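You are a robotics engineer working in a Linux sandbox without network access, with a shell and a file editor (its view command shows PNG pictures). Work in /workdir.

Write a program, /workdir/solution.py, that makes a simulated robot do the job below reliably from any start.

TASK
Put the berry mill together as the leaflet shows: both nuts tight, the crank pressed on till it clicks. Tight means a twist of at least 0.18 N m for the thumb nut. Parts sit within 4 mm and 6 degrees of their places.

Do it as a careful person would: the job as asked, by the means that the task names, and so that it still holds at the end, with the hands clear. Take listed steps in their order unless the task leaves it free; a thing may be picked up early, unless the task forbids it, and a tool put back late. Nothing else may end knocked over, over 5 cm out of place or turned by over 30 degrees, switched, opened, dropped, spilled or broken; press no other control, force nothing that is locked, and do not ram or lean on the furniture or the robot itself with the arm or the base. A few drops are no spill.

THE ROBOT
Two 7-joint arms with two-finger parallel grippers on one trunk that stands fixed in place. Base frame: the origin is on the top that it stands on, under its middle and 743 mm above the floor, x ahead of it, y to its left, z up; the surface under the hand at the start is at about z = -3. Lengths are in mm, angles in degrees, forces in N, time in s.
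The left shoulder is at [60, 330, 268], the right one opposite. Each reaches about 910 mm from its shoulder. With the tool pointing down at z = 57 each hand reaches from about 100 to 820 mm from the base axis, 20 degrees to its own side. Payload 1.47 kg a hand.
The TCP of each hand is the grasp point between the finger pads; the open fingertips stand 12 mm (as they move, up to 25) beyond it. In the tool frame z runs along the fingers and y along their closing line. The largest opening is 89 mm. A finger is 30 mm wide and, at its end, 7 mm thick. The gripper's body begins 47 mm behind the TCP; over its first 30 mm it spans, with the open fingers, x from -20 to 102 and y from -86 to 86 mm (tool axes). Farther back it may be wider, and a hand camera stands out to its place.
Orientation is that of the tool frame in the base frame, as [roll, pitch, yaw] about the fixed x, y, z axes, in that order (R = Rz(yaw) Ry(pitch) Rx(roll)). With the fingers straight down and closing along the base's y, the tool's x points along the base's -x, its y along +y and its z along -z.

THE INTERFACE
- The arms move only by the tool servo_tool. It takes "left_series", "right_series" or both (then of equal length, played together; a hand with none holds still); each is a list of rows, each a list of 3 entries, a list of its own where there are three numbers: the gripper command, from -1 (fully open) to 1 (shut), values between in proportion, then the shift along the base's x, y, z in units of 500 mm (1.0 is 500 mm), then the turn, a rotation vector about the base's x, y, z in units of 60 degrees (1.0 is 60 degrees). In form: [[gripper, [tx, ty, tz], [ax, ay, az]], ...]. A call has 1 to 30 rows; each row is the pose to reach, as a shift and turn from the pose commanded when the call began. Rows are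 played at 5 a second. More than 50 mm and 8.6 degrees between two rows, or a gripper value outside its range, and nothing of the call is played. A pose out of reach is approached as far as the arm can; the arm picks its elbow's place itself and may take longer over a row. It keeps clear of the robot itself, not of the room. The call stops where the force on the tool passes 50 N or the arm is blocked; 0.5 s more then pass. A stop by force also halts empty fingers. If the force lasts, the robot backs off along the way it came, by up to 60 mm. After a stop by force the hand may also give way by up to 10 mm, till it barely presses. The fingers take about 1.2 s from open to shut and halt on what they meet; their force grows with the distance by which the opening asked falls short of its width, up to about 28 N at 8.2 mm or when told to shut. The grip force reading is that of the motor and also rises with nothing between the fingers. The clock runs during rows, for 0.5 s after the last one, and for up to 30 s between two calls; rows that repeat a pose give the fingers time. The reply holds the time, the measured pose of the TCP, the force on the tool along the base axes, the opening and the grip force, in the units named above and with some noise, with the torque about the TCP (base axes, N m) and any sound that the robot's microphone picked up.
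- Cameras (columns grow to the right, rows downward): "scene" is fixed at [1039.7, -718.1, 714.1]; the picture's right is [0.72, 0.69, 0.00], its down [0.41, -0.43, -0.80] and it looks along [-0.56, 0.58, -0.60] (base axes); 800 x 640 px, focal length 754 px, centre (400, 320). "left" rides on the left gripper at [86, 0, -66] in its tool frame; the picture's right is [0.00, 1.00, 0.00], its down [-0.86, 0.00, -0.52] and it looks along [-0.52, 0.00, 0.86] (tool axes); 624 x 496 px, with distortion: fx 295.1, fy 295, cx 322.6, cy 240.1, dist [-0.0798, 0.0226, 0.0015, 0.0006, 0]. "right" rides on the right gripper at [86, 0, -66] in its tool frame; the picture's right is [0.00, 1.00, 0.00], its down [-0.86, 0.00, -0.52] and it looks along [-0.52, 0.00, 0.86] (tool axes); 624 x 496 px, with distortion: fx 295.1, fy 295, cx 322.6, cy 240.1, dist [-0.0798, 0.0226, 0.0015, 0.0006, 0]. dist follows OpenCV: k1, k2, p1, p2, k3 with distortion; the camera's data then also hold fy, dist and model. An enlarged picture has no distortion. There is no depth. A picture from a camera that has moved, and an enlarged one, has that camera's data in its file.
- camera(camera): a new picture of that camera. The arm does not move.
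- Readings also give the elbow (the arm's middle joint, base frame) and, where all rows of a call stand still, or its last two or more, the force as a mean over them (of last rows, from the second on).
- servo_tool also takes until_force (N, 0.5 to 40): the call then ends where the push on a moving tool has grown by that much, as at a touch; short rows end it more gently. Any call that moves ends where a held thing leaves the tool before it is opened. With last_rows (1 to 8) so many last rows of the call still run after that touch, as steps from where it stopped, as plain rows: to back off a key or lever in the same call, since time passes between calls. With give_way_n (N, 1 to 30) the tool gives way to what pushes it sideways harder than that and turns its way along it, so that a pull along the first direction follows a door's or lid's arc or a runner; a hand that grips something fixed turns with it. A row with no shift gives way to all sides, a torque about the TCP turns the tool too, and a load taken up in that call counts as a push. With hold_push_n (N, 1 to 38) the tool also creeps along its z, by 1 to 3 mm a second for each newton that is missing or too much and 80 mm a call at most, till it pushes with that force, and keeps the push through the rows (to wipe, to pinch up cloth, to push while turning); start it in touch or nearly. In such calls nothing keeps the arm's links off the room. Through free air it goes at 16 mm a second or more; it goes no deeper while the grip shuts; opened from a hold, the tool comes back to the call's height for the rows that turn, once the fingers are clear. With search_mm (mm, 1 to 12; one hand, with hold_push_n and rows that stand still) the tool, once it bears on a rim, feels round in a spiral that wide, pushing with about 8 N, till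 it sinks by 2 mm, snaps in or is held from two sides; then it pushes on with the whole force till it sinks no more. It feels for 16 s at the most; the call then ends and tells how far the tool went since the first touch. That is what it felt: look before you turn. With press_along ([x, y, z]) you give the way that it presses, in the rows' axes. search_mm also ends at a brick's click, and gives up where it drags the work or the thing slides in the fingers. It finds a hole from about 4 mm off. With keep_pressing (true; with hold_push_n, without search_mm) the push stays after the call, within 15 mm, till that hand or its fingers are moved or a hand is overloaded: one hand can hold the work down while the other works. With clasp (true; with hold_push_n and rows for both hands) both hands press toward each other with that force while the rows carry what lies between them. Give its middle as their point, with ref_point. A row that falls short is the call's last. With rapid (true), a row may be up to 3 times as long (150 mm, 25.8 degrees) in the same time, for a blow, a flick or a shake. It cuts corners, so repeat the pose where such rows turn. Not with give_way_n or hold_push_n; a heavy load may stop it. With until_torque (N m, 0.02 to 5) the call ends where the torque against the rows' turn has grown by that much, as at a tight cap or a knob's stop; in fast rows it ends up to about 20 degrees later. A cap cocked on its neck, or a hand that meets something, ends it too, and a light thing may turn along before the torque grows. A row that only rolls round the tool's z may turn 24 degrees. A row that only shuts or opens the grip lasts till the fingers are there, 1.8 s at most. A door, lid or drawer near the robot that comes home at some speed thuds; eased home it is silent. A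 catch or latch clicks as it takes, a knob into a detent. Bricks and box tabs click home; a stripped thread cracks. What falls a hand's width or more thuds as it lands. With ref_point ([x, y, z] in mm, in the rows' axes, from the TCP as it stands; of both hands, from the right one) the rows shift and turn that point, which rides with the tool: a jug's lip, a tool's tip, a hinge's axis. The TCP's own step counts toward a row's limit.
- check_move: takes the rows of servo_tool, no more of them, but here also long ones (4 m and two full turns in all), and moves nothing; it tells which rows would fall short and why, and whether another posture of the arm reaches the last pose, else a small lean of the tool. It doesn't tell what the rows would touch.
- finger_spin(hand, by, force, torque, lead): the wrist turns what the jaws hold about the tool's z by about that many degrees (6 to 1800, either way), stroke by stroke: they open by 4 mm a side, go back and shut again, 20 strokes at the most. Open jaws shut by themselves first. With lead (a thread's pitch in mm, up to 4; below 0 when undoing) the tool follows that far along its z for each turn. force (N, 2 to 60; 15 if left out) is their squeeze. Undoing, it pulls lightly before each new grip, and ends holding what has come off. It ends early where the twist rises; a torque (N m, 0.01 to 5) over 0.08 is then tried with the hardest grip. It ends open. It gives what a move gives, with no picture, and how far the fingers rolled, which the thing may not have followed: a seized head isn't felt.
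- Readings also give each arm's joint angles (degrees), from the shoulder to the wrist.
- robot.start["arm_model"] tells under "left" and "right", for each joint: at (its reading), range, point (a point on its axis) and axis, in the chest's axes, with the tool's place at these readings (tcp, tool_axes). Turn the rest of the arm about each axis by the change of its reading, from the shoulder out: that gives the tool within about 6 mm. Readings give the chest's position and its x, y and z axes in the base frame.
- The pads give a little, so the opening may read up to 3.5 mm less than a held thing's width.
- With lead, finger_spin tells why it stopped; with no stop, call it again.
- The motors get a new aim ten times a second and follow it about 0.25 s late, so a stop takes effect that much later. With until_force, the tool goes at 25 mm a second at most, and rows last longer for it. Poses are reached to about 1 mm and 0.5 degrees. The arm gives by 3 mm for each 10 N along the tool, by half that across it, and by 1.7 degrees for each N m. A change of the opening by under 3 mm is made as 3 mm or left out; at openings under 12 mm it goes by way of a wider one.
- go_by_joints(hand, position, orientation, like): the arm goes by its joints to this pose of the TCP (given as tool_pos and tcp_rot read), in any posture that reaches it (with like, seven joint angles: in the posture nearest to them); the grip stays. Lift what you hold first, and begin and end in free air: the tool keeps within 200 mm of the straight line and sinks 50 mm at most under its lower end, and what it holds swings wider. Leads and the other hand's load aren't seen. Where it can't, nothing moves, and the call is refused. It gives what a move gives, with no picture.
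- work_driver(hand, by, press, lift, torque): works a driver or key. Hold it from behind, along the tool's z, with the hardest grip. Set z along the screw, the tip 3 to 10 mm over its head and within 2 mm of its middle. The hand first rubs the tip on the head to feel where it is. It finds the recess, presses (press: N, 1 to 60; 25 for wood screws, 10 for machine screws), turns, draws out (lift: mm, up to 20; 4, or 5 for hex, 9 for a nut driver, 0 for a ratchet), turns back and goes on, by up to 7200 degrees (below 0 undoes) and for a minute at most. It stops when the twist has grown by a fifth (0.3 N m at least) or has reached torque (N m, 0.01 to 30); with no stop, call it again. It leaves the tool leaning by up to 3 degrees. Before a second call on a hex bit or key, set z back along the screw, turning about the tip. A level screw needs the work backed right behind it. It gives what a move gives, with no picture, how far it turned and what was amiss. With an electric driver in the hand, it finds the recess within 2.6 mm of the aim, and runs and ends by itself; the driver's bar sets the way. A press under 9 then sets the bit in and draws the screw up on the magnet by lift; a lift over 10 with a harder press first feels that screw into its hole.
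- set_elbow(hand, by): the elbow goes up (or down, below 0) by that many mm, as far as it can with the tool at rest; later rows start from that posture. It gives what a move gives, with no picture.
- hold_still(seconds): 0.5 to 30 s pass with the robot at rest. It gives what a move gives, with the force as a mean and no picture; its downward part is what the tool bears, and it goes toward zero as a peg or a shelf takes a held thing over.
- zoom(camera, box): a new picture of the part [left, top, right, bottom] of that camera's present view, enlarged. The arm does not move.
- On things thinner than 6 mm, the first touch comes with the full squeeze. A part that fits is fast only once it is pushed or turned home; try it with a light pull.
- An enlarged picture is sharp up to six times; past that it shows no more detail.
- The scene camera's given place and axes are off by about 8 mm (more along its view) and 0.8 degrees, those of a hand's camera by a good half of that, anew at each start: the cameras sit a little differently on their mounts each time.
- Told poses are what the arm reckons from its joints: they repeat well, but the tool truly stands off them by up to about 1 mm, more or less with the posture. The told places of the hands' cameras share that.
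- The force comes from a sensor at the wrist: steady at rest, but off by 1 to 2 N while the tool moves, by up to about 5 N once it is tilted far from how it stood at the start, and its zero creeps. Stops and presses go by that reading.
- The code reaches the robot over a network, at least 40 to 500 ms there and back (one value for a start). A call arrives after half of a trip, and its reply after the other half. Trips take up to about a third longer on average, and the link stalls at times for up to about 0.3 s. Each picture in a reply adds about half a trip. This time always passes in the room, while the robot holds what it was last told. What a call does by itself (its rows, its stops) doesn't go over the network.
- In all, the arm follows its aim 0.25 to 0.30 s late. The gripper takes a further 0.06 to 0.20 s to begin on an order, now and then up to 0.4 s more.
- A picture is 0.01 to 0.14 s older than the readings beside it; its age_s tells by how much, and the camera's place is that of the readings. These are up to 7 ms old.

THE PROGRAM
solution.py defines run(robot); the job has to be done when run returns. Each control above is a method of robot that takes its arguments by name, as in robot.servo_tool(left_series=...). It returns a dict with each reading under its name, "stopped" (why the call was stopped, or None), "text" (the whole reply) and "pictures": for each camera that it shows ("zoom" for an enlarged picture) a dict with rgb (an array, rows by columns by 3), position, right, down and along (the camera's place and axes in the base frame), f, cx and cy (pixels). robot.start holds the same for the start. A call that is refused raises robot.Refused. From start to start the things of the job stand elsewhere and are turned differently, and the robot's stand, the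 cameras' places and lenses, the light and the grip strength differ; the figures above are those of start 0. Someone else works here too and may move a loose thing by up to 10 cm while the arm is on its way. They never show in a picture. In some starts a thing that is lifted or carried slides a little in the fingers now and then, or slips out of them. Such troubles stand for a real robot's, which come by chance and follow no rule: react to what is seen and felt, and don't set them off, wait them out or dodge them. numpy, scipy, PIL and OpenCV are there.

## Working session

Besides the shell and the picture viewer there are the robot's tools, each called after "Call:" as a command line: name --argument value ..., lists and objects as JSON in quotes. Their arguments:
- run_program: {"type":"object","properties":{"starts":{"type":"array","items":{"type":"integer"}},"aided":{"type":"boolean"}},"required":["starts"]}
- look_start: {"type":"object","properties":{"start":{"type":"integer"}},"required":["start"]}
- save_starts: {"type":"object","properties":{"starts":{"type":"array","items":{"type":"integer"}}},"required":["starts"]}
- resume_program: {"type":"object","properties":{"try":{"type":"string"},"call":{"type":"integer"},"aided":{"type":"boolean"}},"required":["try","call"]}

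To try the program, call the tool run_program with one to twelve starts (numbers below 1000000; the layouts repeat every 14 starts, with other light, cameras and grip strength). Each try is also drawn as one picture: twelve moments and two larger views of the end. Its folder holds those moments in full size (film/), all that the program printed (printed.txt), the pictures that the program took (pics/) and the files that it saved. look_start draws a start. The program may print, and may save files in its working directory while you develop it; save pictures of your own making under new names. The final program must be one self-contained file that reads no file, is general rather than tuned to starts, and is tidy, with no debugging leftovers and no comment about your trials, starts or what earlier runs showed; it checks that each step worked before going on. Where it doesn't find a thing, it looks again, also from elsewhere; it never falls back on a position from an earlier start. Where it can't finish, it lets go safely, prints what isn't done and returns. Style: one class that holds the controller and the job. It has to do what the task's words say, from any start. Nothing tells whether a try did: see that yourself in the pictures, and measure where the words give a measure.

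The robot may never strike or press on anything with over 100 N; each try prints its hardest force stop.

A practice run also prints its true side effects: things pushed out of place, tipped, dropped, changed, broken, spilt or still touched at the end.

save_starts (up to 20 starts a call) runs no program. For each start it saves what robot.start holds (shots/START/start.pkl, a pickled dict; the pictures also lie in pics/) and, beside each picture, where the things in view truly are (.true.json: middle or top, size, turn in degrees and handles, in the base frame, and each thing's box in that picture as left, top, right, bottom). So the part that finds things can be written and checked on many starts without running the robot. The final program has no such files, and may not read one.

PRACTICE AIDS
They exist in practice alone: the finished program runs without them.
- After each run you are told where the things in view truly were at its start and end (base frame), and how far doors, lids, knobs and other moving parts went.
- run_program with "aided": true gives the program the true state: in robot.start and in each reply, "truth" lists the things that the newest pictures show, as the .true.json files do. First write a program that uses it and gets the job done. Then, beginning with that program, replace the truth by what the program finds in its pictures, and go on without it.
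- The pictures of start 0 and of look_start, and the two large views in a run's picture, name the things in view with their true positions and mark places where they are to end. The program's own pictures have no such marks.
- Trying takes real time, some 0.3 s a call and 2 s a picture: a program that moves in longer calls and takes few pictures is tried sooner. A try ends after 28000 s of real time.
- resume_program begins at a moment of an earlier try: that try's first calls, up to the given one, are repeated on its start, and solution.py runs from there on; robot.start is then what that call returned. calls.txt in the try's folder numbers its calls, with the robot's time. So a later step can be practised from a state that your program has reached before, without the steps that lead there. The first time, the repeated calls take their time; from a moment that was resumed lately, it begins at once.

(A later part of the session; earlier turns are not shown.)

```bash
cd /workdir && for s in 3 8 12; do grep -B3 "^Trouble: the.* sli[dp]\(ped out\| in\)" runs/025_start$s/dev.txt | grep -v "has slipped" | sed "s/q \[[^]]*\]//; s/sup \[[^]]*\]//" | cut -c1-210; done; sed -n '/== fit crank/,/^The mill/p' runs/025_start6/dev.txt | sed "s/q \[[^]]*\]//; s/\[.stopped in row.*asked.*//" | tail -32 | grep servo | cut -c1-170
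```

```text
 . 118 servo   r [167.6, 96.6, 32.4] F [0.3, 0.2, 0.0] w 13.2   
 . 119 servo {'until_f': 12}  r [166.9, 96.8, 51.7] F [0.1, 0.1, -1.4] w 13.2   
 . 120 servo  STOP r [176.1, 77.8, 149.8] F [0.3, 0.2, -0.3] w 0.0   ['stopped in row 9 (right hand): the held thing left the tool']
Trouble: the pan slipped out of the fingers.
--
 . 183 servo   l [612.5, 412.6, 37.4] F [0.4, 0.0, 0.1] w 35.5   
 . 184 servo {'until_f': 12}  l [613.0, 412.3, 57.7] F [0.3, 0.3, -1.6] w 35.5   
 . 185 servo  STOP l [613.1, 411.6, 129.5] F [0.4, 0.2, -0.2] w 12.0   ['stopped in row 7 (left hand): the held thing left the tool']
Trouble: the short roller slid in the fingers.
 . 186 servo   l [612.0, 412.8, 157.4] F [0.5, 0.0, 0.1] w 0.0   
--
 . 238 servo   l [402.9, -133.8, 29.5] F [0.8, 0.6, 1.6] w 35.5   
 . 239 servo {'until_f': 12}  l [402.6, -134.2, 48.8] F [0.8, 0.4, -0.8] w 35.5   
 . 240 servo  STOP l [434.0, -133.9, 145.2] F [0.7, -0.3, 0.8] w 2.8   ['heard: thud', 'stopped in row 9 (left hand): the held thing left the tool']
Trouble: the short roller slid in the fingers.
 . 241 servo   l [433.9, -134.1, 145.1] F [0.8, -0.1, 0.8] w 0.0   
--
 . 364 servo   l [570.0, 564.6, 21.0] F [0.1, 0.1, 0.5] w 24.0   
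 . 365 servo {'until_f': 12}  l [570.1, 564.2, 40.8] F [0.2, 0.0, -0.2] w 24.0   
 . 366 servo  STOP l [569.4, 563.6, 139.9] F [0.0, 0.0, 0.1] w 0.0   ['heard: thud', 'stopped in row 9 (left hand): the held thing left the tool']
Trouble: the nut slipped out of the fingers.
--
check_hold #156 nut ok moved 2.9 2.0  agr [0.88 0.95] err [ 0.5  0.8 -2.2] yaw -0.1 tilt 90
LAY [539. 276.   4.]
 . 541 go_by  STOP l [532.1, 266.6, 136.7] F [0.2, -0.2, -0.3] w 0.0  DEV7 ['heard: thud', 'stopped (left hand): the held thing left the tool']
Trouble: the nut slipped out of the fingers.
 . 332 servo   r [666.0, -46.8, 35.6] F [0.4, -0.2, -0.3] w 35.6   
 . 333 servo {'until_f': 12}  r [666.4, -46.8, 55.5] F [0.1, -0.2, -1.9] w 35.6   
 . 334 servo  STOP r [648.4, -57.6, 119.6] F [0.0, -0.4, -0.5] w 0.0   ['stopped in row 6 (right hand): the held thing left the tool']
Trouble: the short roller slipped out of the fingers.
 . 115 servo   r [733.9, -315.2, 40.2] F [0.0, 0.2, 0.5] w 13.3   
 . 116 servo {'until_f': 12}  r [732.0, -315.2, 60.0] F [0.3, -0.1, -1.0] w 13.3   
 . 117 servo  STOP r [732.9, -315.6, 155.9] F [0.0, -0.4, -0.3] w 0.0   ['stopped in row 8 (right hand): the held thing left the tool']
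Trouble: the pan slipped out of the fingers.
 . 387 servo   l [185.0, 178.9, 102.2] F [2.4, -1.2, 0.3] w 37.2   
 . 389 servo   l [185.0, 179.1, 102.0] F [2.4, -1.1, 0.3] w 0.0   
 . 391 servo   r [140.4, -551.9, 266.8] F [0.0, 0.3, 0.4] w 0.0   
 . 394 servo   r [425.1, 247.5, 146.3] F [0.0, 0.3, 0.6] w 0.0   
 . 395 servo {'until_f': 5}  r [425.0, 258.7, 103.0] F [0.0, 0.2, 0.2] w 0.0   
 . 396 servo {'until_f': 3.0} STOP r [418.0, 259.3, 102.6] F [0.8, 0.1, 0.3] w 0.0   
 . 397 servo {'until_f': 3.0} STOP r [416.8, 258.9, 103.5] F [1.8, 0.2, 1.1] w 0.0   
 . 398 servo {'until_f': 3.0} STOP r [416.2, 259.3, 102.9] F [1.1, 0.9, 0.1] w 0.0   
 . 399 servo   l [179.4, 234.9, 131.1] F [2.5, -1.1, 0.5] w 0.0   
 . 400 servo {'until_f': 5}  l [181.8, 266.5, 98.6] F [2.8, -1.2, 0.4] w 0.0   
 . 401 servo {'until_f': 3.0} STOP l [195.9, 265.7, 98.9] F [1.6, -1.3, 0.7] w 0.0   
 . 402 servo {'until_f': 3.0} STOP l [195.9, 265.7, 98.9] F [1.2, -1.3, 0.7] w 0.0   
 . 403 servo {'hold_pu': 8, 'press_a': [1.0, -0.1, -0.0]}  l [196.2, 265.8, 98.9] F [-8.5, -2.1, 2.4] w 0.0   
 . 404 servo {'hold_pu': 14, 'press_a': [1.0, -0.1, -0.0]}  l [196.4, 266.2, 99.0] F [-13.7, -3.6, 2.8] w 0.0   
 . 405 servo {'hold_pu': 20, 'press_a': [1.0, -0.1, -0.0]}  l [196.8, 266.6, 99.0] F [-20.6, -4.7, 4.0] w 0.0   
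 . 406 servo {'hold_pu': 26, 'press_a': [1.0, -0.1, -0.0]}  l [197.7, 266.5, 99.1] F [-26.7, -3.5, 9.3] w 0.0   ['heard: snap']
 . 407 servo   l [181.4, 199.6, 164.1] F [2.6, -1.2, 0.0] w 0.0   
 . 408 servo   r [424.6, 236.1, 189.8] F [-0.1, 0.2, 0.3] w 0.0   
```

```bash
cd /workdir && for s in 6 5 11; do sed -n '/== fit crank/,/^check_seat/p' runs/025_start$s/dev.txt | sed "s/q \[[^]]*\]//; s/\[.stopped in row.*asked.*//" | tail -11 | grep servo | cut -c1-150; echo; done; grep -h "heard: snap" runs/025_start*/dev.txt | cut -c1-130; for f in runs/025_start*/dev.txt; do grep -B1 "^check_hold.* nut ok" $f | grep -A1 "^sight.*frame" | grep -o "err \[[^]]*\]" | tr -d '[]er' | paste - - | awk '{printf "(%.1f %.1f %.1f) ", $4-$1,$5-$2,$6-$3}'; done
```

```text
 . 381 servo {'until_f': 4}  l [144.7, 220.4, 58.4] F [2.5, -1.2, -0.3] w 21.6   
 . 382 servo {'until_f': 4}  l [160.8, 219.9, 58.6] F [2.5, -1.1, -0.1] w 21.6   
 . 383 servo {'until_f': 3.0} STOP l [167.0, 219.2, 58.3] F [1.9, -1.2, -0.1] w 21.6   
 . 384 servo {'until_f': 3.0} STOP l [167.0, 219.3, 58.1] F [1.6, -1.3, -0.1] w 21.6   
 . 385 servo {'hold_pu': 5, 'search_': 4, 'press_a': [1.0, -0.1, -0.0]} STOP l [187.0, 220.2, 58.2] F [0.8, -1.1, 0.2] w 21.6   ['the left tool went s
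 . 386 servo   l [186.9, 220.2, 58.1] F [2.5, -1.1, 0.7] w 37.2   
 . 387 servo   l [185.0, 178.9, 102.2] F [2.4, -1.2, 0.3] w 37.2   

 . 374 servo   l [362.4, -58.0, 82.7] F [0.0, 0.7, -0.8] w 21.6   
 . 377 servo {'until_f': 4}  l [362.7, -57.8, 82.4] F [-0.1, 1.0, -1.0] w 21.6   
 . 378 servo {'until_f': 4}  l [376.8, -48.7, 81.9] F [-0.4, 0.7, -0.8] w 21.6   
 . 379 servo {'until_f': 3.0} STOP l [400.9, -32.5, 82.1] F [-1.3, 0.0, -0.8] w 21.6   
 . 380 servo {'until_f': 3.0} STOP l [401.2, -32.6, 82.4] F [-1.3, 0.0, -0.9] w 21.6   
 . 381 servo   l [401.2, -32.6, 82.4] F [-0.3, 0.9, -0.2] w 37.6   
 . 382 servo   l [419.1, -55.8, 135.0] F [-0.2, 0.7, -0.4] w 37.6   

 . 416 servo {'until_f': 4}  r [349.9, -77.1, 110.8] F [-0.6, 0.4, -0.6] w 20.5   
 . 417 servo {'until_f': 4}  r [365.1, -79.9, 111.5] F [-0.8, 0.3, -0.8] w 20.5   
 . 418 servo {'until_f': 3.0} STOP r [390.2, -84.2, 111.0] F [-2.0, 0.1, -0.8] w 20.5   
 . 419 servo {'until_f': 3.0} STOP r [390.2, -84.3, 111.0] F [-1.8, 0.1, -0.7] w 20.5   
 . 420 servo {'until_f': 14}  r [391.2, -79.6, 84.6] F [-6.8, -2.3, 3.8] w 20.1   
 . 421 servo   r [390.7, -79.7, 84.4] F [-1.5, 0.3, -0.9] w 23.9   
 . 422 servo {'until_f': 6} STOP r [392.6, -72.3, 73.7] F [-1.8, 1.1, -0.1] w 24.5   
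 . 423 servo   r [392.5, -72.4, 73.6] F [-1.3, 0.3, -0.8] w 36.3   
 . 424 servo   r [362.9, -68.0, 125.1] F [-0.4, 0.4, -0.5] w 36.3   

 . 507 servo {'hold_pu': 20, 'press_a': [0.0, 1.0, -0.0]}  r [413.6, 98.5, 110.2] F [-5.5, -20.7, 7.9] w 0.0 q [50, 24, 1, 104, 0,
 . 445 servo {'hold_pu': 32, 'press_a': [1.0, -0.2, 0.0]}  l [416.6, -31.3, 108.2] F [-30.1, 12.0, 12.9] w 0.0 q [42, 17, 4, 116, 
 . 444 servo {'hold_pu': 14, 'press_a': [-0.0, 1.0, 0.0]}  r [415.1, -316.9, 106.5] F [2.1, -13.0, 0.3] w 0.0 q [-1, -10, 3, 150, 
 . 681 servo {'hold_pu': 14, 'press_a': [-0.7, -0.7, 0.0]}  r [476.2, 188.3, 103.0] F [8.8, 10.2, -0.3] w 0.0 q [45, 46, 3, 72, 14
 . 400 servo {'hold_pu': 20, 'press_a': [0.8, 0.6, 0.0]}  r [368.2, 31.2, 111.7] F [-15.9, -12.9, 9.8] w 0.0 q [48, 14, 8, 119, -2
 . 406 servo {'hold_pu': 26, 'press_a': [1.0, -0.1, -0.0]}  l [197.7, 266.5, 99.1] F [-26.7, -3.5, 9.3] w 0.0 q [64, -18, -5, 163,
 . 482 servo {'hold_pu': 14, 'press_a': [-0.8, -0.6, 0.0]}  l [470.2, 160.3, 111.9] F [11.4, 6.5, 0.3] w 0.0 q [9, 5, 13, 133, -2,
(0.1 0.1 0.1) (0.5 0.0 0.2) (-0.4 -0.5 -0.6) (-0.8 -0.7 -0.9) (-0.2 -0.4 -0.6) (-0.3 -0.6 -0.4) (0.3 -0.7 -0.6) (0.5 -0.1 -0.7) (0.1 -0.7 -1.2) (0.2 -0.4 -1.3) (-0.1 0.1 0.0) (0.1 -1.0 -1.3) (-1.8 -0.6 -0.9) (-1.7 -1.6 -1.0) (-1.1 -2.5 -1.7) (-0.5 -2.1 -1.7) (-0.8 0.3 -1.4) (-0.8 0.7 -2.1) (0.0 -1.1 -0.6) (0.5 -1.4 -0.5) (0.9 -0.2 -0.7) (1.1 0.0 -1.0) (0.8 -1.4 -0.8) (1.0 -1.0 -1.6) (1.4 -1.0 -1.1) (1.3 -1.7 -1.6) (1.4 0.1 0.6) (0.9 0.1 0.1) (-1.3 -0.3 -1.0) (-0.9 0.1 -0.9) 
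```

```bash
cd /workdir && ls && wc src/*
```

```text
carve.py
ck.py
col.pkl
d1.py
d2.py
d3.py
d4.py
dall.sh
dev_fit.py
dry.py
ed.py
k0.py
kin0.py
lg.sh
mk.sh
mkroom.py
mont.py
o1.txt
o2.txt
off.py
ov.py
pics
pr.py
rooms.pkl
runs
shots
show.py
solution.py
src
src_old
start0
t1.py
t10.py
t11.py
t12.py
t13.py
t14.py
t15.py
t16.py
t17.py
t18.py
t2.py
t20.py
t21.py
t22.py
t23.py
t24.py
t3.py
t4.py
t5.py
t6.py
t7.py
t8.py
t9.py
top.py
v
vl.py
    24     64   1483 src/_x.py
    83    261   2182 src/a_head.py
   116    696   6003 src/b_solid.py
   156   1329   9036 src/c_parts.py
   230   1664  11488 src/d_arm.py
    35     87   2150 src/e1.py
   366   2600  20750 src/e_see.py
   369   2384  21850 src/f_look.py
   288   1701  15112 src/g_motion.py
   240   1534  13661 src/h_handle.py
   283   1559  15142 src/i_job.py
     1      0      1 src/x0.py
    43    108   3209 src/x1.py
    15     45   1218 src/x10.py
     3      4    139 src/x11.py
    17     52   1334 src/x2.py
    32     83   2401 src/x3.py
    21     58   1383 src/x4.py
    23     58   1896 src/x5.py
    28     55   2481 src/x6.py
    14     47   1205 src/x7.py
    22     38   1394 src/x8.py
     5      6    308 src/x9.py
    62    262   4513 src/x_dev.py
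    19     58   1175 src/x_exp.py
    83    388   6681 src/x_log.py
    43    154   2358 src/xb.py
    47    132   2527 src/xk.py
     4      3     54 src/z_run.py
  2672  15430 153134 total
```

```bash
cd /workdir && cat src/a_head.py src/b_solid.py src/c_parts.py
```

```text
"""Puts the berry mill together: pan, rollers, caps, nuts, hopper, crank.

Lengths are in mm, angles in degrees, forces in N. A pose is a 4x4 matrix.
"""
import contextlib
import itertools
from types import SimpleNamespace

import cv2
import numpy as np
from scipy import ndimage, optimize
from scipy.sparse import csgraph
from scipy.spatial.transform import Rotation

HANDS = ("left", "right")
X, Y, Z = np.eye(3)
Record = type("Record", (SimpleNamespace,), {"__eq__": object.__eq__, "__ne__": object.__ne__,
                                             "__hash__": object.__hash__})  # compared by identity


# ------------------------------------------------------------------ poses

def pose(position=(0, 0, 0), rotation=np.eye(3)):
    result = np.eye(4)
    result[:3, :3], result[:3, 3] = rotation, position
    return result


def shift(x=0.0, y=0.0, z=0.0):
    return pose((x, y, z))


def turn(axis, angle):
    return pose(rotation=Rotation.from_rotvec(np.radians(angle) * np.asarray(axis, float)).as_matrix())


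def nudge(step):
    """The pose given by a shift and a rotation vector, six numbers."""
    return pose(step[:3], Rotation.from_rotvec(step[3:], degrees=True).as_matrix())


def inverse(p):
    return pose(-p[:3, :3].T @ p[:3, 3], p[:3, :3].T)


def apply(p, points):
    return np.asarray(points, float) @ p[:3, :3].T + p[:3, 3]


def unit(v):
    return v / np.maximum(np.linalg.norm(v, axis=-1, keepdims=True), 1e-9)


def bearing(v):
    return float(np.degrees(np.arctan2(v[1], v[0])))


def wrap(angle):
    return (angle + 180) % 360 - 180


def gap(a, b):
    """Shift and rotation vector, in the outer axes, that lead from pose a to pose b."""
    spin = Rotation.from_matrix(b[:3, :3] @ a[:3, :3].T).as_rotvec(degrees=True)
    return np.r_[b[:3, 3] - a[:3, 3], spin]


def apart(a, b):
    """Distance and angle between two poses."""
    step = gap(a, b)
    return np.linalg.norm(step[:3]), np.linalg.norm(step[3:])


def blend(a, b, share):
    step = gap(a, b) * share
    return pose(a[:3, 3] + step[:3], nudge(step)[:3, :3] @ a[:3, :3])


def moved(p, offset):
    """The pose shifted along the outer axes."""
    return pose(offset) @ p


# ----------------------------------------------------------------- solids

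TABLE, RED, WOOD, BRASS, BLACK, WHITE, BLUE, STEEL, BROWN, HOLE, ROBOT = range(11)


def prism(outline, axis, low, high, stuff, smooth=False):
    """A convex outline (in the two axes that follow `axis`) drawn out from low to high."""
    outline = np.asarray(outline, float)
    ends = [np.c_[np.full(len(outline), level), outline] for level in (low, high)]
    return Record(corners=np.roll(np.vstack(ends), axis, axis=1), stuff=stuff, smooth=smooth)


def box(x, y, z, stuff):
    return prism([(x[0], y[0]), (x[1], y[0]), (x[1], y[1]), (x[0], y[1])], 2, z[0], z[1], stuff)


def circle(radius, centre=(0, 0), sides=20):
    angle = np.arange(sides) * 2 * np.pi / sides
    return np.c_[np.cos(angle), np.sin(angle)] * radius * (1 + 3.3 / sides ** 2) + centre


def rod(axis, centre, radius, low, high, stuff, sides=20):
    return prism(circle(radius, centre, sides), axis, low, high, stuff, smooth=True)


def build(solids, scale=1.0):
    """Gathers convex solids into the arrays that ray casting and edge finding need."""
    corners, normals, levels, first, stuff, edges, faces, smooth = ([] for _ in range(8))
    for solid in solids:
        points = solid.corners * scale
        count, base, face = len(points) // 2, len(corners), len(normals)
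        first.append(face)
        spans = [(i, (i + 1) % count, i + count) for i in range(count)]
        spans += [(o, o + count // 3, o + 2 * count // 3) for o in (0, count)]
        for a, b, c in spans:
            normal = unit(np.cross(points[b] - points[a], points[c] - points[a]))
            normal *= np.sign(normal @ (points[a] - points.mean(0)))
            normals.append(normal)
            levels.append(normal @ points[a])
            stuff.append(solid.stuff)
        for i in range(count):
            a, b = base + i, base + (i + 1) % count
            edges += [(a, b), (a + count, b + count), (a, a + count)]
            faces += [(face + i, face + count), (face + i, face + count + 1),
                      (face + i, face + (i - 1) % count)]
            smooth += [False, False, solid.smooth]
        corners.extend(points)
    corners = np.array(corners)
    lows, highs = (np.array([end(solid.corners, 0) for solid in solids]) * scale for end in (np.min, np.max))
    middle = (corners.min(0) + corners.max(0)) / 2
    return Record(corners=corners, normals=np.array(normals), levels=np.array(levels),
                  first=np.array(first), stuff=np.array(stuff), edges=np.array(edges),
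                  faces=np.array(faces), smooth=np.array(smooth), lows=lows, highs=highs, middle=middle,
                  radius=np.linalg.norm(corners - middle, axis=1).max())


def cast(bodies, origin, rays):
    """First hit of each ray on the (shape, pose) bodies: ray lengths, normals, stuffs, body numbers."""
    depth, normal = np.full(len(rays), 1e6), np.zeros((len(rays), 3))
    stuff, owner = np.full(len(rays), TABLE), np.full(len(rays), -1)
    for number, (shape, place) in enumerate(bodies):
        start, ways = apply(inverse(place), origin), rays @ place[:3, :3]
        aside = np.linalg.norm(np.cross(unit(ways), shape.middle - start), axis=1)
        near = np.flatnonzero(aside < shape.radius)
        if not len(near):
            continue
        slope = (ways[near] @ shape.normals.T).astype(np.float32)
        slope[slope == 0] = 1e-12
        reach = (shape.levels - shape.normals @ start).astype(np.float32) / slope
        entering = np.where(slope < 0, reach, np.float32(-1e6))
        enter = np.maximum.reduceat(entering, shape.first, axis=1)
        leave = np.minimum.reduceat(np.where(slope > 0, reach, np.float32(1e6)), shape.first, axis=1)
        enter = np.where((enter < leave) & (enter > 0), enter, np.float32(1e6)).min(1)
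        closer = enter < depth[near]
        face = (entering[closer] == enter[closer, None]).argmax(1)
        near = near[closer]
        depth[near], stuff[near], owner[near] = enter[closer], shape.stuff[face], number
        normal[near] = shape.normals[face] @ place[:3, :3].T
    return depth, normal, stuff, owner



def box_distance(points, low, high):
    return np.linalg.norm(np.maximum(np.maximum(low - points, points - high), 0), axis=-1)


def body_gaps(centres, radii, bodies, enough=40.0):
    """Least gap, up to `enough`, between each of n sets of balls and the (shape, pose) bodies."""
    points, radii = centres.reshape(-1, 3), np.tile(radii, len(centres))
    gaps = np.full(len(points), enough)
    for shape, place in bodies:
        local = (points - place[:3, 3]) @ place[:3, :3]
        near = np.flatnonzero(box_distance(local, shape.lows.min(0), shape.highs.max(0)) - radii < gaps)
        for some in np.array_split(near, len(near) // 4000 + 1) if len(near) else ():
            planes = np.maximum.reduceat(local[some] @ shape.normals.T - shape.levels, shape.first, axis=1)
            boxes = box_distance(local[some, None], shape.lows, shape.highs)
            distance = np.where(planes < 0, planes, np.maximum(planes, boxes)).min(1)
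            gaps[some] = np.minimum(gaps[some], distance - radii[some])
    return gaps.reshape(centres.shape[:2]).min(1)


def ball_gaps(centres, radii, others, other_radii):
    """Least gap between each of n sets of balls and other balls (one set, or one for each)."""
    squares = ((centres ** 2).sum(-1)[..., None] - 2 * centres @ others.swapaxes(-1, -2)
               + (others ** 2).sum(-1)[..., None, :])
    return (np.sqrt(np.maximum(squares, 0)) - radii[:, None] - other_radii).min((1, 2))


def skin(shape, spacing=22.0):
    """Points along the edges of a shape, about `spacing` apart."""
    ends = shape.corners[shape.edges]
    points = np.vstack([np.linspace(a, b, int(np.linalg.norm(a - b) / spacing) + 2) for a, b in ends])
    points = points[np.argsort(-np.linalg.norm(points - shape.middle, axis=1))]
    return points[np.unique(np.round(points / spacing * 1.5), axis=0, return_index=True)[1]]


# ------------------------------------------------------------------ parts
# Sizes are those of a mill with a 200 mm base; the common scale is measured at run time.
# The frame's x runs along the shafts toward the crank, and the pan enters from its -y.

USUAL_SCALE = 0.96
POST_HEIGHT = 121.4
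FRAME_MARKS = [box((-40, 40), (60.5, 68), (12.5, 23), BROWN), box((-80, -76), (-33.8, -13.7), (85.5, 121), RED)]


def frame_solids():
    solids = []
    for side in (-1, 1):
        wall = (48 * side, 76 * side)
        solids += [box(wall, (-58, 58), (12.5, 93.6), RED), rod(2, (62 * side, 0), 3, POST_HEIGHT, 141.5, STEEL, 12)]
        solids += [box(wall, span, (93.6, POST_HEIGHT), RED) for span in ((-58, -27.5), (-13.9, 13.9), (27.5, 58))]
        solids += [box((76 * side, 80 * side), (-13.7, 33.8), (85.5, 121), RED),
                   box((-48, 48), (43 * side, 58 * side), (82.4, 99), RED),
                   box((-48, 48), (55 * side, 58 * side), (99, 109.2), RED)]
    return solids + [box((-100, 100), (-75, 75), (0, 12.5), BROWN)] + FRAME_MARKS


def rounded(half_x, half_y, radius):
    angle = np.radians([90 * quarter + step for quarter in range(4) for step in (0, 45, 90)])
    signs = np.repeat([(1, 1), (-1, 1), (-1, -1), (1, -1)], 3, axis=0)
    return signs * (half_x - radius, half_y - radius) + radius * np.c_[np.cos(angle), np.sin(angle)]


def pan_solids():
    outer, inner = rounded(45, 65, 7), rounded(42.5, 62.5, 4.5)
    walls = [prism([outer[i], outer[i - 1], inner[i - 1], inner[i]], 2, 0, 35, WHITE, True)
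             for i in range(len(outer))]
    return walls + [prism(inner, 2, 0, 2.5, WHITE, True), box((-6.5, 6.5), (-91, -65), (16, 33), BLUE)]


def roller_solids(shaft_end, centre=(0, 0)):
    return [rod(0, centre, 18.5, -45.7, 45.7, WOOD), rod(0, centre, 5.5, -74, shaft_end, STEEL, 12)]


def cap_solids():
    legs = [box((-12.4, 12.4), (16.1 * side, 25.9 * side), (0, 14.8), BRASS) for side in (-1, 1)]
    return legs + [box((-14, 14), (-36, 36), (14.8, 26.5), BRASS), rod(2, (0, 0), 3.6, 14.78, 26.52, BLACK, 12)]


def nut_solids():
    return [rod(2, (0, 0), 12.4, 3, 15, BLACK), rod(2, (0, 0), 9, 0, 3, BLACK),
            rod(2, (0, 0), 4.1, -0.02, 15.02, HOLE, 12)]


def hopper_solids():
    solids = []
    for s in (-1, 1):
        solids += [prism([(-51.3, 24.9), (51.3, 24.9), (86, 89.5), (-86, 89.5)], 0, 38 * s, 46 * s, WOOD),
                   prism([(44.4 * s, 24.9), (51.3 * s, 24.9), (86 * s, 89.5), (77.6 * s, 89.5)], 0, -38, 38, WOOD),
                   box((-46, 46), (44.4 * s, 52.8 * s), (0, 24.9), WOOD)]
    return solids


def crank_solids():
    return [rod(0, (0, 0), 11, 0, 27, RED), box((17.3, 27), (-5.5, 5.5), (-71, -9), RED),
            rod(0, (0, -64), 11, 27.3, 86, WOOD)]


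def cradle_solids():
    return [box((-50, 50), (-65, 65), (0, 7.8), BROWN)]


def leaflet_solids():
    return [prism([(-96, 0), (-92, 0), (49, 265), (45, 265)], 0, -210, 210, WHITE),
            box((-210, 210), (-92, 96), (0, 2), WHITE)]


def grips(centres, closing, approach, width, depths, tilts, cost=0.0, low=False):
    """Ways to hold a part: the fingertips pass each centre by a depth, tilted about the closing line.
    A low part is held by the pads' lower corners, which keeps tilted fingers off the table."""
    closing, approach = unit(np.array(closing, float)), unit(np.array(approach, float))
    found = []
    for centre, depth, tilt, side in itertools.product(centres, depths, tilts, (1, -1)):
        along = turn(closing, tilt)[:3, :3] @ approach
        tips = np.array(centre) + depth * along - 12 * low * (approach - (approach @ along) * along)
        found.append(Record(rotation=np.c_[np.cross(side * closing, along), side * closing, along], width=width,
                            tips=tips, cost=cost + (depths[0] - depth) / 8))
    return found


def kind(name, solids, grips=(), pinches=(), faces=((-Z, 0),), twins=(0,), seats=(), way=(), feel=4.0,
         search=0.0, after=(), play=(3.3, 3.3, 0.7, 0.3, 0.3, 4.5)):
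    """A kind of thing.

    grips, pinches: ways to hold it for fitting, and further ways that serve to move it or turn it over.
    faces: the sides that it can lie on, each with the number of flips that it needs before fitting.
    twins: turns about its z that leave it the same.
    seats, way: its places in the frame, and the offsets by which it comes there.
    feel, search: how far past the way's end the hand feels for the seat, and with what push it gropes for it.
    after: moves in the tool's frame that the hand must be able to make there.
    play: how far it may be off its seat, along and about the seat's axes.
    """
    return Record(name=name, solids=solids, grips=list(grips), pinches=list(grips) + list(pinches), faces=faces,
                  twins=twins, seats=list(seats), way=list(way), feel=feel, search=search, after=list(after),
                  play=np.array(play))


def roller(name, shaft_end, slot, drop, twins):
    return kind(name, roller_solids(shaft_end), grips([(0, 0, 0)], Y, -Z, 38, (5,), FAN[:5]),
                grips([(0, 0, 0)], Y, -Z, 38, (5,), FAN[5:]), twins=twins,
                seats=[shift(0, slot, 99.6)], way=[(0, 0, 85), (0, 0, 45), (0, 0, drop)], feel=0.0)


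FAN = (0, 15, -15, 30, -30, 45, -45)
FAR = (30, -30, 45, -45, 60, -60, 70, -70)
ROUND = range(-180, 180, 15)
LEAN = np.array([0, -34.7, -64.6])
SLOPE = unit(np.array([0, 89.5, -33.2]))
STROKE = 170.0
FRAME = kind("frame", frame_solids(), grips([(x, 0, POST_HEIGHT) for x in (-64, 64)], X, -Z, 32, (32,), FAN[:5]))
PAN = kind("pan", pan_solids(), grips([(0, -83, 24)], X, -Z, 13, (8, 4), (0, 10, 20, 30, 40, 50, -15, -30)),
           grips([(0, -80, 24)], X, -Z, 13, (6,), ROUND, 0.5) + grips([(0, -80, 24.5)], Z, Y, 17, (6,), ROUND, 0.5)
           + grips([(x, y, 27) for x in (-43.7, 43.7) for y in (0, -35, 35)], X, -Z, 2.5, (10,), FAN, 2)
           + grips([(0, 63.7, 27)], Y, -Z, 2.5, (10,), FAN, 2),
           faces=((-Z, 0), (Y, 1), (Z, 2), (X, 2), (-X, 2)), seats=[shift(0, -4.5, 12.5)],
           way=[(0, -130, 80), (0, -130, 22), (0, -65, 22), (0, -30, 5), (0, 0, 5)])
SHORT_ROLLER = roller("short roller", 74, 21, 8, (0, 180))
LONG_ROLLER = roller("long roller", 104, -21, 19, (0,))
CAP = kind("cap", cap_solids(),
           grips([(0, 0, 21)], X, -Z, 28, (4, 0), FAN) + grips([(0, 0, 21)], Y, -Z, 72, (4, 0), FAN[:5], 1),
           grips([(0, 0, 19)], X, -Z, 28, (3,), ROUND, 0.5) + grips([(0, 0, 20)], Y, -Z, 72, (4, 0), ROUND, 1),
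           faces=((-Z, 0), (X, 1), (-X, 1), (Z, 2)), twins=(0, 180),
           seats=[shift(x, 0, 106.6) for x in (-62, 62)], way=[(0, 0, 85), (0, 0, 40), (0, 0, 0)], search=8)
NUT = kind("nut", nut_solids(), grips([(0, 0, 9)], X, -Z, 25.4, (5.5,), (0,)),
           grips([(0, 0, 9)], X, -Z, 25.4, (3,), FAR, low=True) + grips([(0, 0, 9)], X, -Z, 25.4, (3, -1), ROUND, 0.5),
           faces=((-Z, 0), (Y, 1), (Z, 2)), twins=range(0, 360, 30),
           seats=[shift(x, 0, 133.1) for x in (-62, 62)], way=[(0, 0, 70), (0, 0, 30), (0, 0, 9)], search=6,
           after=[turn(Z, share * STROKE) for share in (0.3, 0.65, 1, 0.5, 0)])
HOPPER = kind("hopper", hopper_solids(),
              grips([(42, 0, 78)], X, -Z, 8, (14,), FAN)
              + grips([(42, y, 78) for y in (-40, 40)], X, -Z, 8, (14,), FAN, 1.5)
              + grips([(0, 76, 78.5)], np.cross(X, LEAN), LEAN, 7, (14,), FAN, 1.5),
              grips([(42, 0, 36)], X, Z, 8, (14,), ROUND, 0.5) + grips([(0, 48.6, 10)], Y, Z, 8.4, (8,), ROUND, 1.5),
              faces=((-Z, 0), (X, 1), (SLOPE, 1), (Z, 2)), twins=(0, 180),
              seats=[shift(0, 0, 100.3)], way=[(0, 0, 90), (0, 0, 50), (0, 0, 0)], search=5)
CRANK = kind("crank", crank_solids(),
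             [grip for side in (Y, -Y) for grip in grips([(48, 0, -64)], Z, side, 22, (7, 4), FAN, low=True)],
             [grip for side in (Y, -Y) for grip in grips([(22.1, 0, -36)], X, side, 9.7, (4,), (0, *FAR), 0.5, True)
              + grips([(51.6, 0, -64)], X, side, 68.7, (4,), (0, *FAR), 1, True)],
             faces=((Y, 0), (-Y, 0)), seats=[shift(82, -21, 99.6) @ turn(X, angle) for angle in range(-90, 91, 15)],
             way=[(60, 0, 60), (45, 0, 0), (28, 0, 0), (0, 0, 0)], search=5, play=(13, 0.7, 0.7, 20, 9, 5))
FULL_CRADLE = kind("rollers", roller_solids(104, (-34.3, 26.8)) + roller_solids(74, (38, 26.8)) + cradle_solids())
CRADLE = kind("cradle", cradle_solids(), twins=(0, 180))
IN_CRADLE = [(CRADLE, np.eye(4)), (LONG_ROLLER, shift(0, -34.3, 26.8)), (SHORT_ROLLER, shift(0, 38, 26.8))]
LEAFLET = kind("leaflet", leaflet_solids())
STEPS = [(PAN, PAN.seats), (SHORT_ROLLER, SHORT_ROLLER.seats), (LONG_ROLLER, LONG_ROLLER.seats),
         (CAP, CAP.seats[:1]), (CAP, CAP.seats[1:]), (NUT, NUT.seats[:1]), (NUT, NUT.seats[1:]),
         (HOPPER, HOPPER.seats), (CRANK, CRANK.seats)]
WORK_SPACE = [box((-135, 190), (-100, 100), (0, 100), ROBOT), box((-65, 65), (-280, 0), (0, 100), ROBOT)]
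PRINTED = {44: (-107, 85), 120: (-154, -51, 51, 154), 196: (-154, -51, 51, 154)}  # its pictures, by height
```

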